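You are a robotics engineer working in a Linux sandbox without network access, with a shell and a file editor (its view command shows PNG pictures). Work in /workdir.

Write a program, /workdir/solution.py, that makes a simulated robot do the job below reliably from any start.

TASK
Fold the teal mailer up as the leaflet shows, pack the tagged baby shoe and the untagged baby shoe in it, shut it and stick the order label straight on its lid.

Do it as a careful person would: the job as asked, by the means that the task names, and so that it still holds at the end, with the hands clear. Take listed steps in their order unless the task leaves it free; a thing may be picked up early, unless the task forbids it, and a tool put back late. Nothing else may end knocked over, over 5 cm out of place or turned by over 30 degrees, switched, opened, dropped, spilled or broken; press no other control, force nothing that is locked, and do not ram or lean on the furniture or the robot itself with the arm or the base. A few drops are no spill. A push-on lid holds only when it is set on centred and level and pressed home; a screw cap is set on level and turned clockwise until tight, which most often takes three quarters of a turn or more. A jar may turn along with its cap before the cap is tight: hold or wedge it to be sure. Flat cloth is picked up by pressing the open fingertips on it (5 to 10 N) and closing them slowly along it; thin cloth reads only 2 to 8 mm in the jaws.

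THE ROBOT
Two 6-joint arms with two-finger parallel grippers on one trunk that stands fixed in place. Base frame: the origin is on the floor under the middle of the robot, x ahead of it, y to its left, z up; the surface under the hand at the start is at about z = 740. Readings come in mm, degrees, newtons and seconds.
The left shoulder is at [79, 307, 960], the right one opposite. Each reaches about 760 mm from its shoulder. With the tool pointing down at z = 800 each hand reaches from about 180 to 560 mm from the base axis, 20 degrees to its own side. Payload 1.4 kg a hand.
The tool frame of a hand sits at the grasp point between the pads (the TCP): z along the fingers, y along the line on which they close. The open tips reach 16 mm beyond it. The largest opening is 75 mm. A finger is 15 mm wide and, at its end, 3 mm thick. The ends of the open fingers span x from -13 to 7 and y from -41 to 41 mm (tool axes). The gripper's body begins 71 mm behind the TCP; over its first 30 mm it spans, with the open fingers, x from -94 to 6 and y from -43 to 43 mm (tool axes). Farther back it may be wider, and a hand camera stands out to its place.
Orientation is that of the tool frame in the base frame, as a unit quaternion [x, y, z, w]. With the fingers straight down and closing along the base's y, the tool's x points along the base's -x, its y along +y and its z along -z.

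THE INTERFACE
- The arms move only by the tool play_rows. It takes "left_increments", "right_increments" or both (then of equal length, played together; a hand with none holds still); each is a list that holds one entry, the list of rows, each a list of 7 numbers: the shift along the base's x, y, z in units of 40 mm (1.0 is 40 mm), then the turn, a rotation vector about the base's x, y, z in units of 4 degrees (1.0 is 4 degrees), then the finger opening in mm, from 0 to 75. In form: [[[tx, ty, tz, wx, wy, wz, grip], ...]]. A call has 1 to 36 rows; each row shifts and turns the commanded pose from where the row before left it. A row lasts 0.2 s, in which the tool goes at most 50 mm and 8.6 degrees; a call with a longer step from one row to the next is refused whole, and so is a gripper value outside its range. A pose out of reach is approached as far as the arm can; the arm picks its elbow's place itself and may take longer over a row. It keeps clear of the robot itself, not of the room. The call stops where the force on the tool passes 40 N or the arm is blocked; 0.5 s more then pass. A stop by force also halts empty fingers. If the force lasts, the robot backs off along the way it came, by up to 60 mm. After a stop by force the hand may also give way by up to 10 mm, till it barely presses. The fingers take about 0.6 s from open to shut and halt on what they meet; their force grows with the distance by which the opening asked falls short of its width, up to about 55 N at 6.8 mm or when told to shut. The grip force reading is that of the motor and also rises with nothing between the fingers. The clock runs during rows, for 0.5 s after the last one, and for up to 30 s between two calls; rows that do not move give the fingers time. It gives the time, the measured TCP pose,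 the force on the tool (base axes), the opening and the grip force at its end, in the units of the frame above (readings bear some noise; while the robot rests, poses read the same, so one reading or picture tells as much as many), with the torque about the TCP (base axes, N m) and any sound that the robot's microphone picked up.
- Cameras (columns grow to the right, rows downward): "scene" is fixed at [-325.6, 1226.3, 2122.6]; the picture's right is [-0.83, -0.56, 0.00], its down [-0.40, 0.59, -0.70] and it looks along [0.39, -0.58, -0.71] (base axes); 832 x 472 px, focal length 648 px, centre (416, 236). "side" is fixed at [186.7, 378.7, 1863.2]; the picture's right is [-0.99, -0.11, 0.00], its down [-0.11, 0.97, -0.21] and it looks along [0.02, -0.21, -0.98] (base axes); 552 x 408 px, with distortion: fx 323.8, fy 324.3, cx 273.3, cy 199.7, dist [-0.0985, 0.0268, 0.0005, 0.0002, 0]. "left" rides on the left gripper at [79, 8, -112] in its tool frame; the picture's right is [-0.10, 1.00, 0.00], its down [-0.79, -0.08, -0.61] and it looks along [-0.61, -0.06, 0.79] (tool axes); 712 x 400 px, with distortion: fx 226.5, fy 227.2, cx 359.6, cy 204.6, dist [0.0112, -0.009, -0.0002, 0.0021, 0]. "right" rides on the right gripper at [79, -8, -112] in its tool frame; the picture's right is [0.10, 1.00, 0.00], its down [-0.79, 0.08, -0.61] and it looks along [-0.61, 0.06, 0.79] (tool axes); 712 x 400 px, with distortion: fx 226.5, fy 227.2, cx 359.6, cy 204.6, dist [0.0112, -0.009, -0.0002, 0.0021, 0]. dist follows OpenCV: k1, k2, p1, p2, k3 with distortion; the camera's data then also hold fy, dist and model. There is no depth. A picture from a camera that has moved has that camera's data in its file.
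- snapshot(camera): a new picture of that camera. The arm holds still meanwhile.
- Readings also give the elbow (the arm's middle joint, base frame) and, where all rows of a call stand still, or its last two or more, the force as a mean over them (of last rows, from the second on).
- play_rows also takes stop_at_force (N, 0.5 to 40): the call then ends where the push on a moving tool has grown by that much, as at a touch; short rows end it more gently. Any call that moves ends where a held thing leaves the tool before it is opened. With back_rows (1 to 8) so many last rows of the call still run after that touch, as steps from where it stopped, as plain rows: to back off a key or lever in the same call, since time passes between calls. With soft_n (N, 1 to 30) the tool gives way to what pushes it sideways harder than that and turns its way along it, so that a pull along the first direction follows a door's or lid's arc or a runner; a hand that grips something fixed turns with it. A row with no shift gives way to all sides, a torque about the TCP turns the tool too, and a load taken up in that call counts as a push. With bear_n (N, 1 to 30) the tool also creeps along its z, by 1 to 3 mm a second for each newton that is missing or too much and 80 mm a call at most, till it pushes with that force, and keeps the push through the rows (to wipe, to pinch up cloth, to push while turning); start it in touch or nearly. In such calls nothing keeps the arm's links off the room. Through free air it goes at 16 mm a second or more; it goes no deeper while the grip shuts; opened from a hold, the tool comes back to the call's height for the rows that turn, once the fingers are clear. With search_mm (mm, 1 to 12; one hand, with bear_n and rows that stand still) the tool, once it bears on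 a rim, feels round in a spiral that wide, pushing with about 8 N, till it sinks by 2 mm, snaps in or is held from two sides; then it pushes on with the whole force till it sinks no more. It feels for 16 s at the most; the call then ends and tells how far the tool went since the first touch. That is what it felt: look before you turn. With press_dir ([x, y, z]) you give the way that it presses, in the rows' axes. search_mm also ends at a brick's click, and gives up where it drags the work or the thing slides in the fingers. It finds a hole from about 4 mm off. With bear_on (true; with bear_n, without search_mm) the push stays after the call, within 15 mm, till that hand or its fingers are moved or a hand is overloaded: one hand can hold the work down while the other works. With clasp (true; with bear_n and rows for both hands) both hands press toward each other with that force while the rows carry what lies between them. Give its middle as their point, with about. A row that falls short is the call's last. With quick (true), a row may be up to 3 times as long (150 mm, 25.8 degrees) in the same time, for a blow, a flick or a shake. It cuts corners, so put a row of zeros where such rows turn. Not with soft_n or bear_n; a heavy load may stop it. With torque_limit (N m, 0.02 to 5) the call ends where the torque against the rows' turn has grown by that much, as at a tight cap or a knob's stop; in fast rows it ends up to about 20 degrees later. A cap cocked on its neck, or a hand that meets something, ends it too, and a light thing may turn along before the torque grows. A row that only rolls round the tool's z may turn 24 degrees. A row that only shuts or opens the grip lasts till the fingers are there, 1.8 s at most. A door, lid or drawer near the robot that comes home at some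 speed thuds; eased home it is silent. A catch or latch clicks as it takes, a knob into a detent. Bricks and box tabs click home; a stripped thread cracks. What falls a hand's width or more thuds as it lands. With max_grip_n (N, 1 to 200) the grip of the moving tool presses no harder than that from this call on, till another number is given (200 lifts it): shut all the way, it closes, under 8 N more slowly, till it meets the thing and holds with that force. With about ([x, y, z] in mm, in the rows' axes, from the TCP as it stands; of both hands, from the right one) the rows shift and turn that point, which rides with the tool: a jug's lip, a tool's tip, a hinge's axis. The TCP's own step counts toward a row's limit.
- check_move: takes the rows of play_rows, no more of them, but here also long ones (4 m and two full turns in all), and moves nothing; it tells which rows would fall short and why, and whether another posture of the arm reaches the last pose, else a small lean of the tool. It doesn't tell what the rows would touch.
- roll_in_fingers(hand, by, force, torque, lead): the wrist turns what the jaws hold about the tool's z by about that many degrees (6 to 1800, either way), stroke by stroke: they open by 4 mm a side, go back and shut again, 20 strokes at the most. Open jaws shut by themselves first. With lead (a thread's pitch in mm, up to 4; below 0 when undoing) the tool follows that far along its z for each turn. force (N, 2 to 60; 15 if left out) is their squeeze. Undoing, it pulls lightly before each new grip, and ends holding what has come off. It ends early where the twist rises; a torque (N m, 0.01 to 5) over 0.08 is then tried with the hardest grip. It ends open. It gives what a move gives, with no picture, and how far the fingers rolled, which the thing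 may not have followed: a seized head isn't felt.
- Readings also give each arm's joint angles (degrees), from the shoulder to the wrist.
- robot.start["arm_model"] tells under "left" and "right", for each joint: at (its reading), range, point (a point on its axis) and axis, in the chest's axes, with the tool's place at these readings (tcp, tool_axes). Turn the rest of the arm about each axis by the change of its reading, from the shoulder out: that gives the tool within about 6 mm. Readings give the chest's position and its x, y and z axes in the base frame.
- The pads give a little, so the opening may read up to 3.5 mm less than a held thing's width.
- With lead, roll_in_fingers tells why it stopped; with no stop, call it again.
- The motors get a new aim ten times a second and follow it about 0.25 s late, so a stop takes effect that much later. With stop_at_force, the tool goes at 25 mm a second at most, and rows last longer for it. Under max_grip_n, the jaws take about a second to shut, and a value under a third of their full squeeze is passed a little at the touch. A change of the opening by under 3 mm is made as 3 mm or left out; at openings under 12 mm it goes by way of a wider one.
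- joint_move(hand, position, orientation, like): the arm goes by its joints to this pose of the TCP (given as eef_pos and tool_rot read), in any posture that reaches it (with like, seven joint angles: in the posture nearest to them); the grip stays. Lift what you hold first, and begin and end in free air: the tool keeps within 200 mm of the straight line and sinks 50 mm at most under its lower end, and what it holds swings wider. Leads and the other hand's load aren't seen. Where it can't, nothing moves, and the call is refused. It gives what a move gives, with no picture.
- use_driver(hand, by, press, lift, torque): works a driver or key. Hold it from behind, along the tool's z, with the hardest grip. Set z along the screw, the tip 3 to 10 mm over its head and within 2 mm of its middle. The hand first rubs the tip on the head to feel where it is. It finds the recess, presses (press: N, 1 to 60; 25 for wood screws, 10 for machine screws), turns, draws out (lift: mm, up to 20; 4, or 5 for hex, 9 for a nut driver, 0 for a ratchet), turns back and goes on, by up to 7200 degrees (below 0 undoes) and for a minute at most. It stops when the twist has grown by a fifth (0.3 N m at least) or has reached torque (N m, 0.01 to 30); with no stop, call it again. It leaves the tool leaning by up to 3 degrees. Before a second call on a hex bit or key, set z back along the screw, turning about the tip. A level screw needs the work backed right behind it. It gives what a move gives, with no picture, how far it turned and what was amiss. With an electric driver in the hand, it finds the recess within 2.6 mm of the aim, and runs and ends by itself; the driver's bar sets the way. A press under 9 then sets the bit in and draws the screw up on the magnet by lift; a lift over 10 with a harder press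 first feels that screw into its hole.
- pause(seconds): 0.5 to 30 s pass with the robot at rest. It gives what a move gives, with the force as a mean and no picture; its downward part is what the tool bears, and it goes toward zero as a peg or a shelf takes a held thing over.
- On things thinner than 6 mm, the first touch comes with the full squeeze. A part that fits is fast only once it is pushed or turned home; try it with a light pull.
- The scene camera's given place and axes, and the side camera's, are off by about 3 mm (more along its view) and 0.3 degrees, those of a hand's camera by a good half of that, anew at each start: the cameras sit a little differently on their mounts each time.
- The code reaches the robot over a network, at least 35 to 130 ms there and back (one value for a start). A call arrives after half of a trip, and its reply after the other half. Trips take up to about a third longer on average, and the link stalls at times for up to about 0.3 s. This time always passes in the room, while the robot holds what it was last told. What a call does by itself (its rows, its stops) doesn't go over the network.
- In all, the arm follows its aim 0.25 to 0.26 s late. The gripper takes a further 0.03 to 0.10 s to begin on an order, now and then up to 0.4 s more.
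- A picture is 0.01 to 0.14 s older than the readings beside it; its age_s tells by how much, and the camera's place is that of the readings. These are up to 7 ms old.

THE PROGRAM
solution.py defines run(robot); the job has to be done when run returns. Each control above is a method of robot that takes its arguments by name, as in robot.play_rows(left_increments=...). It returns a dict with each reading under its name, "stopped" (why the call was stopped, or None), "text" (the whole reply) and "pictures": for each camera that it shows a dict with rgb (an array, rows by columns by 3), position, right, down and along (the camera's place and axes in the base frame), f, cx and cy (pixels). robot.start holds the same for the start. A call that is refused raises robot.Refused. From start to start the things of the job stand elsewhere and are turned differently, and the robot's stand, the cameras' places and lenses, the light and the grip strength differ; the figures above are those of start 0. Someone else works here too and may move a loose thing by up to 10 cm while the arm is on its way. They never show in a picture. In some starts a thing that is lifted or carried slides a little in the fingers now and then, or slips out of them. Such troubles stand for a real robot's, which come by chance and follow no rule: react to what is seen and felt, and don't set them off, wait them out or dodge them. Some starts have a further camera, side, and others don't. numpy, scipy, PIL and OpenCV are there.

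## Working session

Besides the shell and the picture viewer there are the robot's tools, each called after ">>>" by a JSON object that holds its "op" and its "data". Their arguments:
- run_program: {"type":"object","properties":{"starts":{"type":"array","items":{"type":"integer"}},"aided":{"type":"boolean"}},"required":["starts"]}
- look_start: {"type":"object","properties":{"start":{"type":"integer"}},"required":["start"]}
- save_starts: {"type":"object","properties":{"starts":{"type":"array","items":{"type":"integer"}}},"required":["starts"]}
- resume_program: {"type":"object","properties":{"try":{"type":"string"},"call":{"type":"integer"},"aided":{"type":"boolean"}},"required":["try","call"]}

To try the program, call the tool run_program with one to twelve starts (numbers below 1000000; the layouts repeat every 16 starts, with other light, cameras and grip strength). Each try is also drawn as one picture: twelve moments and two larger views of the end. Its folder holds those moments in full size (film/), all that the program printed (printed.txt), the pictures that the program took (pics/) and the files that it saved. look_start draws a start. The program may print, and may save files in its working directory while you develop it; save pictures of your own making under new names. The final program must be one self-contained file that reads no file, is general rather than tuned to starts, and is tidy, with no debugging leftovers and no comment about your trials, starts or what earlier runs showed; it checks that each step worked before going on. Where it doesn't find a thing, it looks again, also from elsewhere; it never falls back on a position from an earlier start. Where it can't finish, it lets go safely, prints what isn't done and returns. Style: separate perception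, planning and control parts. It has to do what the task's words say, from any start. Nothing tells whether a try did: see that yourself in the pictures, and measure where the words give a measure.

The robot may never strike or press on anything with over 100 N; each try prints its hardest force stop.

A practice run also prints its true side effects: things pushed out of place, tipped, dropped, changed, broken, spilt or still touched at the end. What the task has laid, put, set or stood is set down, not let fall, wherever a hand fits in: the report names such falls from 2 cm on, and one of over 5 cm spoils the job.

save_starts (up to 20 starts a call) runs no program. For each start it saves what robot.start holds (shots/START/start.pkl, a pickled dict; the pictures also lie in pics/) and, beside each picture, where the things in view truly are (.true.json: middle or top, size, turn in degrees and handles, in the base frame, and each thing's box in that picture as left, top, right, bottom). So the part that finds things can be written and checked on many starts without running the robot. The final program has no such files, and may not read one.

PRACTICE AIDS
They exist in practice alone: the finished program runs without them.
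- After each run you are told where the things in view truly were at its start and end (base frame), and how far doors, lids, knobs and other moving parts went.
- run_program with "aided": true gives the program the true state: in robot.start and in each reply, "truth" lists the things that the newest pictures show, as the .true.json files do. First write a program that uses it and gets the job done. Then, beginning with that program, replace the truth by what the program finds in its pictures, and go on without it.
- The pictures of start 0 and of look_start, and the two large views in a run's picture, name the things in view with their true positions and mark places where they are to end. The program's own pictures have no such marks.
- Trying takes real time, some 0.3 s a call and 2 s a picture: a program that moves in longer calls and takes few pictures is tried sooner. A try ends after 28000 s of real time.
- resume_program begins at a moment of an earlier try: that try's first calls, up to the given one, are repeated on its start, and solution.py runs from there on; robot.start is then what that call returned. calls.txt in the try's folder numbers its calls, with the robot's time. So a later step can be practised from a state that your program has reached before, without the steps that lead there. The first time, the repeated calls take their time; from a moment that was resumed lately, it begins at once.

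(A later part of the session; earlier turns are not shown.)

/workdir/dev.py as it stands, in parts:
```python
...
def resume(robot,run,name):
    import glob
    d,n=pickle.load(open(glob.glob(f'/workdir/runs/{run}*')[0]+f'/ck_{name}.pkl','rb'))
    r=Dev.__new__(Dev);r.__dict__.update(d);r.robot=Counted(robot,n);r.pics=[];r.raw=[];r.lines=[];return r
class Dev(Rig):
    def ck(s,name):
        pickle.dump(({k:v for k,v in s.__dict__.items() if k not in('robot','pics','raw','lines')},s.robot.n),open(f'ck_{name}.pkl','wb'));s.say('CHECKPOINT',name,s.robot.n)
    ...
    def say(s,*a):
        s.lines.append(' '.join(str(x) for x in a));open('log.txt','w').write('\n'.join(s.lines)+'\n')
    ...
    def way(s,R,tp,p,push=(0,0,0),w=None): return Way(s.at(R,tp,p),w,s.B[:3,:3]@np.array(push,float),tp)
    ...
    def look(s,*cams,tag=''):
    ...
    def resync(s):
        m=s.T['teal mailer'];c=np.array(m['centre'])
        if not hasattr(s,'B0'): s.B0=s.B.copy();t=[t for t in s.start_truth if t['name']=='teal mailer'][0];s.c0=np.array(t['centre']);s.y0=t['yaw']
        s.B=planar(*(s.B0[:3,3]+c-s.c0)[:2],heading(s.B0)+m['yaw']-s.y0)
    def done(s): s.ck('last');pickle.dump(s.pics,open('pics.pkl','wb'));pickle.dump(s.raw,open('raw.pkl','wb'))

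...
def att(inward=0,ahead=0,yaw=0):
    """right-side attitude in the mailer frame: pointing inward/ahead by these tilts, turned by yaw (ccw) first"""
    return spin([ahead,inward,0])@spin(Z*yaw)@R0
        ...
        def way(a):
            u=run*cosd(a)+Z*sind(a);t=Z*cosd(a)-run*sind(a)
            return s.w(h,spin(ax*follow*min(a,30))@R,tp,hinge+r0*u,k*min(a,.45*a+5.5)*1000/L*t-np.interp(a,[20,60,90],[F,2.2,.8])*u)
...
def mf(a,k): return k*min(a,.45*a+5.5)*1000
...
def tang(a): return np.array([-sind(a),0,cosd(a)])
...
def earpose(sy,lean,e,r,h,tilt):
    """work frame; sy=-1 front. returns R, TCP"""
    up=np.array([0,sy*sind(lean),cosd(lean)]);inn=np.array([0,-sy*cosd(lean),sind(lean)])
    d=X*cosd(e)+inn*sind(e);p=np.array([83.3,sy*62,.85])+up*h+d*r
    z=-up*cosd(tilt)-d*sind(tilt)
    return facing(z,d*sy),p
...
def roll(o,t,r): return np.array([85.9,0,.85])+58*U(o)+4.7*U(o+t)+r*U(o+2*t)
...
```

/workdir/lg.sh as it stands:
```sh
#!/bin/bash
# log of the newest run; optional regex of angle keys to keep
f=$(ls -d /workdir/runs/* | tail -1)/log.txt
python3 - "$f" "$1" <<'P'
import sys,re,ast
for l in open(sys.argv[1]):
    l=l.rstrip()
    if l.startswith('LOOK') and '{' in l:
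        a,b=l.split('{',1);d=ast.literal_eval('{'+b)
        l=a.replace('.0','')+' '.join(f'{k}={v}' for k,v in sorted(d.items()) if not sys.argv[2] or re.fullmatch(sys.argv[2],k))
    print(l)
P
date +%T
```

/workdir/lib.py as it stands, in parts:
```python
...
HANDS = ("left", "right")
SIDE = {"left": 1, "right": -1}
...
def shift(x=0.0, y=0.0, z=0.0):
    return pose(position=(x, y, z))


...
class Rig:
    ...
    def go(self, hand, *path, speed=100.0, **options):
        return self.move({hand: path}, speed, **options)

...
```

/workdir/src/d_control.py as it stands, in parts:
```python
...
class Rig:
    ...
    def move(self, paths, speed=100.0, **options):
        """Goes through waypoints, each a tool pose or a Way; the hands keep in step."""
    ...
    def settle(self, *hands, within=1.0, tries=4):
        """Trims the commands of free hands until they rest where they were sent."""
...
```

>>> {"op": "resume_program", "data": {"try": "060_start3", "call": 278, "aided": true}}

```text
start 3: the program ran to its end; ended at 427 s after 32 calls; force stops 0; side effects: none; picture: runs/062_start3/film.png
truly, at the start (base frame, mm): teal mailer middle [431.0, -43.0, 741.0], turned -87.0 degrees; tagged baby shoe middle [430.0, 258.0, 761.0], turned 87.0 degrees; teal mailer inside top [435.0, -43.0, 742.0], turned -87.0 degrees; untagged baby shoe middle [610.0, 205.0, 761.0], turned -59.0 degrees; order label middle [542.0, -427.0, 815.0], turned -55.0 degrees; teal mailer right front ear middle [347.0, -159.0, 741.0], turned to -0.0 degrees (shut 90.0, open 0.0); teal mailer left front ear middle [335.0, 63.0, 741.0], turned to -0.0 degrees (shut 90.0, open 0.0); teal mailer right wall top middle [439.0, -189.0, 741.0], turned to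 0.0 degrees (shut 90.0, open 0.0); teal mailer right outer wall middle [437.0, -158.0, 741.0], turned to 0.0 degrees (shut 90.0, open 0.0); teal mailer right inner wall middle [440.0, -220.0, 741.0], turned to 0.0 degrees (shut 90.0, open 0.0); teal mailer left wall top middle [423.0, 103.0, 741.0], turned to 0.0 degrees (shut 90.0, open 0.0); teal mailer left inner wall middle [421.0, 134.0, 741.0], turned to 0.0 degrees (shut 90.0, open 0.0); teal mailer left outer wall middle [425.0, 72.0, 741.0], turned to 0.0 degrees (shut 90.0, open 0.0); teal mailer front wall middle [340.0, -48.0, 741.0], turned to 0.0 degrees (shut 90.0, open 0.0); teal mailer right back ear middle [526.0, -149.0, 741.0], turned to 0.0 degrees (shut 90.0, open 0.0); teal mailer left back ear middle [514.0, 73.0, 741.0], turned to 0.0 degrees (shut 90.0, open 0.0)
truly, at the end (base frame, mm): teal mailer middle [370.0, -22.0, 741.0], turned -88.0 degrees; tagged baby shoe middle [435.0, 245.0, 761.0], turned 87.0 degrees; teal mailer inside top [374.0, -22.0, 742.0], turned -88.0 degrees; untagged baby shoe middle [610.0, 205.0, 761.0], turned -59.0 degrees; order label middle [542.0, -427.0, 815.0], turned -55.0 degrees; teal mailer right wall top middle [373.0, -106.0, 799.0], turned to 89.1 degrees (shut 90.0, open 0.0); teal mailer right inner wall middle [373.0, -103.0, 771.0], turned to 90.2 degrees (shut 90.0, open 0.0); teal mailer right outer wall middle [373.0, -108.0, 770.0], turned to 89.5 degrees (shut 90.0, open 0.0); teal mailer left front ear middle [332.0, 65.0, 768.0], turned to 78.7 degrees (shut 90.0, open 0.0); teal mailer right back ear middle [408.0, -104.0, 769.0], turned to 89.5 degrees (shut 90.0, open 0.0); teal mailer left back ear middle [404.0, 76.0, 769.0],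 turned to 61.6 degrees (shut 90.0, open 0.0); teal mailer left inner wall middle [363.0, 135.0, 771.0], turned to 9.7 degrees (shut 90.0, open 0.0); teal mailer left outer wall middle [365.0, 93.0, 741.0], turned to 0.0 degrees (shut 90.0, open 0.0); teal mailer front wall middle [308.0, -25.0, 770.0], turned to 91.3 degrees (shut 90.0, open 0.0); teal mailer right lid wing middle [490.0, -97.0, 840.0], turned to 84.8 degrees (shut 90.0, open 0.0); teal mailer left wall top middle [364.0, 123.0, 743.0], turned to 57.4 degrees (shut 90.0, open 0.0)
truly, parts that move: teal mailer right front ear turns from 90 (shut) to 0 (open) degrees: -0 at the start, -0 to 90 on the way, 89.6 at the end; teal mailer left front ear turns from 90 (shut) to 0 (open) degrees: -0 at the start, -0 to 92.7 on the way, 78.7 at the end; teal mailer right wall top turns from 90 (shut) to 0 (open) degrees: 0 at the start, 0 to 90.3 on the way, 89.1 at the end; teal mailer right outer wall turns from 90 (shut) to 0 (open) degrees: 0 at the start, 0 to 90.4 on the way, 89.5 at the end; teal mailer right inner wall turns from 90 (shut) to 0 (open) degrees: 0 at the start, 0 to 90.6 on the way, 90.2 at the end; teal mailer left wall top turns from 90 (shut) to 0 (open) degrees: 0 at the start, 0 to 109.9 on the way, 57.4 at the end; teal mailer left inner wall turns from 90 (shut) to 0 (open) degrees: 0 at the start, 0 to 25.2 on the way, 9.7 at the end; teal mailer left outer wall turns from 90 (shut) to 0 (open) degrees: 0 at the start, -0.4 to 5.6 on the way, 0 at the end
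```

```bash
cd /workdir && ./lg.sh 'F|B|L.*|lid'
```

```text
edge [215.6  -9.9   1.4] [204.6  -7.6   1.4] r0 58.4 r 59.2 a 24.6
LOOK 0  [369, -21, 741] -87 tilt 0 F=90.6 Lbe=72.9 Lfe=78.6 Li=10.7 Lo=1.7 Lt=10.8
edge [215.6  -9.9   1.4] [204.6  -7.6   1.4] r0 58.4 r 56.9 a 49.3
LOOK 1  [369, -21, 741] -87 tilt 0 F=90.5 Lbe=72.9 Lfe=78.6 Li=24.1 Lt=27.4
edge [215.6  -9.9   1.4] [204.6  -7.6   1.4] r0 58.4 r 57.2 a 72.1
LOOK 2  [369, -21, 741] -87 tilt 0 F=90.5 Lbe=73.1 Lfe=78.6 Li=25.2 Lo=5.6 Lt=41.4
LOOK 3  [369, -21, 741] -87 tilt 0 B=89.9 F=90.5 Lfe=78.6 Li=8.2 Lo=-0.4 Lt=16.1
CHECKPOINT set 291
[ 60.2 -21.1  89.7] [58.1  0.  92.2]
LOOK 4  [369, -21, 741] -87 tilt 0 F=89.6 Lbe=77.7 Lfe=84.3 Li=16.5 Lt=109.9
LOOK 5  [369, -21, 741] -87 tilt 0 F=89.6 Lbe=77.1 Lfe=90.1 Li=9.8 Lt=57.5
[ 81.9 -19.6  27. ]
LOOK 6  [369, -21, 741] -87 tilt 0 F=89.6 Lbe=77.1 Lfe=92.7 Li=9.8 Lt=57.5
[ 83.5 -21.2  18.2]
LOOK 7  [370, -21, 741] -87 tilt 0 F=89.6 Lbe=77.0 Lfe=91.7 Li=9.8 Lt=57.5
w 1.1 [ 81.5 -21.5  17.5]
LOOK 8  [369, -23, 741] -87 tilt 0 F=90.0 Lbe=77.0 Lfe=90.8 Li=9.8 Lt=57.4
CHECKPOINT clamp 303
2.1 7.0 [ 82.4 -20.3   8.8]
LOOK 10  [369, -23, 741] -87 tilt 0 F=91.3 Lbe=68.1 Lfe=90.7 Li=9.7 Lt=57.4
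CHECKPOINT slid 307
LOOK 12  [370, -22, 741] -88 tilt 0 F=91.3 Lbe=61.6 Lfe=78.7 Li=9.7
CHECKPOINT box 310
CHECKPOINT last 310
16:30:25
```

```bash
cd /workdir
cat >> dev.py <<'E'
def _preset(r,h,y=-8):
    Yv=y*Y
    ok=r.edge(h,att(10),[146.2,y],[1,0],59.3,.0012,72)
    def C(p,w,tl=10,f=(0,0,0)): return r.w(h,att(tl),[0,-w/2,0],np.array(p)+Yv,f,w=w)
    r.go(h,C([213,0,45],45),C([211,0,24],45),speed=100);r.look(h)
    r.go(h,*[C(roll(o,t,57),w,tl,f*tang(o+2*t)) for o,t,w,tl,f in((0,12,45,10,0),(5,20,45,10,.4),(14,27,32,6,.6),(25,31,16,3,.6))],speed=50);r.look(h)
    def P(o,t,w=0,k=1): return r.w(h,att(90-o-2*t),[0,0,0],roll(o,t,57)+Yv,k*mf(o,.002)/58*tang(o),w=w)
    r.go(h,P(25,31),P(25,31),P(25,31));r.say('w',r[h].width);r.look(h)
    r.go(h,P(40,24),P(55,17),P(70,11),P(86,5),speed=60);r.look(h,'scene')
    r.go(h,P(65,8,k=.5),P(42,12,k=0),P(42,12,30,0),P(42,12,30,0),speed=80);r.go(h,shift(0,0,40)@r[h].goal,speed=120);r.look(h)
Dev.preset=_preset
def _rollin(r,h,y=-20):
    Yv=y*Y
    def L(p,tl,w,f=(0,0,0)): return r.w(h,att(tl),[0,w/2+3,16],np.array(p)+Yv,f,w=w)
    def O(z,tl,w,f,x=86.8): return r.w(h,att(tl),[0,-max(w,6)/2,16],[x,y,z],f,w=w)
    r.go(h,L([190,0,125],30,0),L([185,0,66],35,0),speed=150)
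    r.go(h,*[L(roll(o,t,39),tl,w,f*tang(o+2*t)) for o,t,tl,w,f in((33,12,38,5,0),(45,17,44,20,.3),(58,19,50,38,.5),(70,20,55,48,.7),(80,21,55,48,1),(90,21,55,48,1.2))],speed=50);r.say(r.now(h,[0,27,16]),roll(90,21,39));r.look(h)
    r.go(h,O(50,38,48,[-1.2,0,-1]),O(49,18,44,[-1.2,0,-2]),O(43,4,39,[-1.2,0,-2.5]),O(31,0,29,[-1.2,0,-2.5]),O(24,0,14,[-1,0,-2]),speed=40);r.say(r.now(h,[0,-7,16]));r.look(h)
    C=O(24,0,0,[-1,0,0]);r.go(h,C,C,C,speed=30,max_grip_n=12);r.say('w',r[h].width,r[h].reading[h+'_finger_force'],r.now(h,[0,0,16]));r.look(h)
    r.go(h,O(20,0,0,[-1,0,-6]),O(18,0,0,[-1,0,-16]),speed=30);r.say(r[h].width,r.now(h,[0,0,16]));r.look(h,'scene')
Dev.rollin=_rollin
def _walls(r,h,g):
    tp=[0,0,16]
    def FW(z,w,f=0): return r.w(h,att(30,0,90),tp,[45,-62,z],[0,0,-f],w=w)
    r.go(h,FW(90,45),FW(28,45),speed=120);r.go(h,FW(28,0),FW(28,0),FW(28,0));r.say('w',r[h].width)
    r.B=shift(18,0,0)@r.B;r.go(h,FW(28,0),FW(28,0,7),speed=40);r.look(h,'scene');r.resync()
    def E(lean,a,f=0,up=0,dx=0,fy=0,c=-39):
        p=earpose(1,lean,79,23,55.2,0)[1];way=r.w(g,att(18,a,90),[0,-39,16],p+[dx,0,up],[0,fy,-f],w=75);way.point=np.array([0,c*-SIDE[g],16.]);return way
    r.go(g,E(28,-2,up=70),E(28,-2,up=15),speed=120);r.settle(g,within=1.5);r.look(g);r.ck('over')
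    r.go(g,E(28,-2,up=3),E(28,-2,1),E(27,-2,2.5,fy=-.5),E(24,-2,3.5,fy=-1),speed=30)
    r.go(g,E(12,-2,4,fy=-.8),E(0,0,5,fy=-.3),E(-1,0,9,c=0,dx=-4),speed=40);r.say(r.now(g,[0,-39,16]));r.look(g)
    r.go(h,FW(28,0),FW(28,20),FW(28,20),FW(110,20),speed=120);r.look(g,'scene')
Dev.walls=_walls
E
cat > solution.py <<'E'
import sys
sys.path.insert(0,'/workdir')
from dev import *
def run(robot):
    r=resume(robot,'051','held4')
    try: exp(r)
    finally: r.done()
def exp(r):
    h,g='right','left';tp=[0,0,16];y=-20
    r.preset(h);r.off(g,100);r.go(g,r.w(g,att(10),tp,[200,-8,90]),speed=200)
    r.go(h,r.w(h,att(30,0,90),tp,[25,-5,130],w=0),speed=200);r.press(h,att(30,0,90),[25,-5],16);r.ck('pre1')
    r.preset(g);r.ck('pre2');r.off(h,90);r.walls(h,g);r.ck('earheld')
    r.rollin(h);r.ck('side1')
    H=r.w(h,att(0),[0,0,16],[83.3,-19,20],[-1,0,-10],w=0);H.point=np.array([0,12,30.]);r.go(h,H,max_grip_n=200);r.off(g,70)
    r.rollin(g);r.ck('side2')
    def O(k,z,w,x=83.3): return r.w(k,att(0),[0,0,16],[x,y,z],w=w)
    r.move({k:[O(k,20,0),O(k,20,25),O(k,20,25),O(k,110,25,100)] for k in HANDS},speed=100,max_grip_n=200);r.look(h,'scene');r.ck('box')
E
python3 dry.py 2>&1 | tail -3
```

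```text
dry: time 79 {'L15 hh': 5}
```

```bash
cd /workdir && cat solution.py && wc -l dev.py lib.py src/*.py
```

```text
import sys
sys.path.insert(0,'/workdir')
from dev import *
def run(robot):
    r=resume(robot,'051','held4')
    try: exp(r)
    finally: r.done()
def exp(r):
    h,g='right','left';tp=[0,0,16];y=-20
    r.preset(h);r.off(g,100);r.go(g,r.w(g,att(10),tp,[200,-8,90]),speed=200)
    r.go(h,r.w(h,att(30,0,90),tp,[25,-5,130],w=0),speed=200);r.press(h,att(30,0,90),[25,-5],16);r.ck('pre1')
    r.preset(g);r.ck('pre2');r.off(h,90);r.walls(h,g);r.ck('earheld')
    r.rollin(h);r.ck('side1')
    H=r.w(h,att(0),[0,0,16],[83.3,-19,20],[-1,0,-10],w=0);H.point=np.array([0,12,30.]);r.go(h,H,max_grip_n=200);r.off(g,70)
    r.rollin(g);r.ck('side2')
    def O(k,z,w,x=83.3): return r.w(k,att(0),[0,0,16],[x,y,z],w=w)
    r.move({k:[O(k,20,0),O(k,20,25),O(k,20,25),O(k,110,25,100)] for k in HANDS},speed=100,max_grip_n=200);r.look(h,'scene');r.ck('box')
  287 dev.py
  665 lib.py
  239 src/a_geometry.py
   79 src/b_mailer.py
  178 src/c_perception.py
  169 src/d_control.py
 1617 total
```

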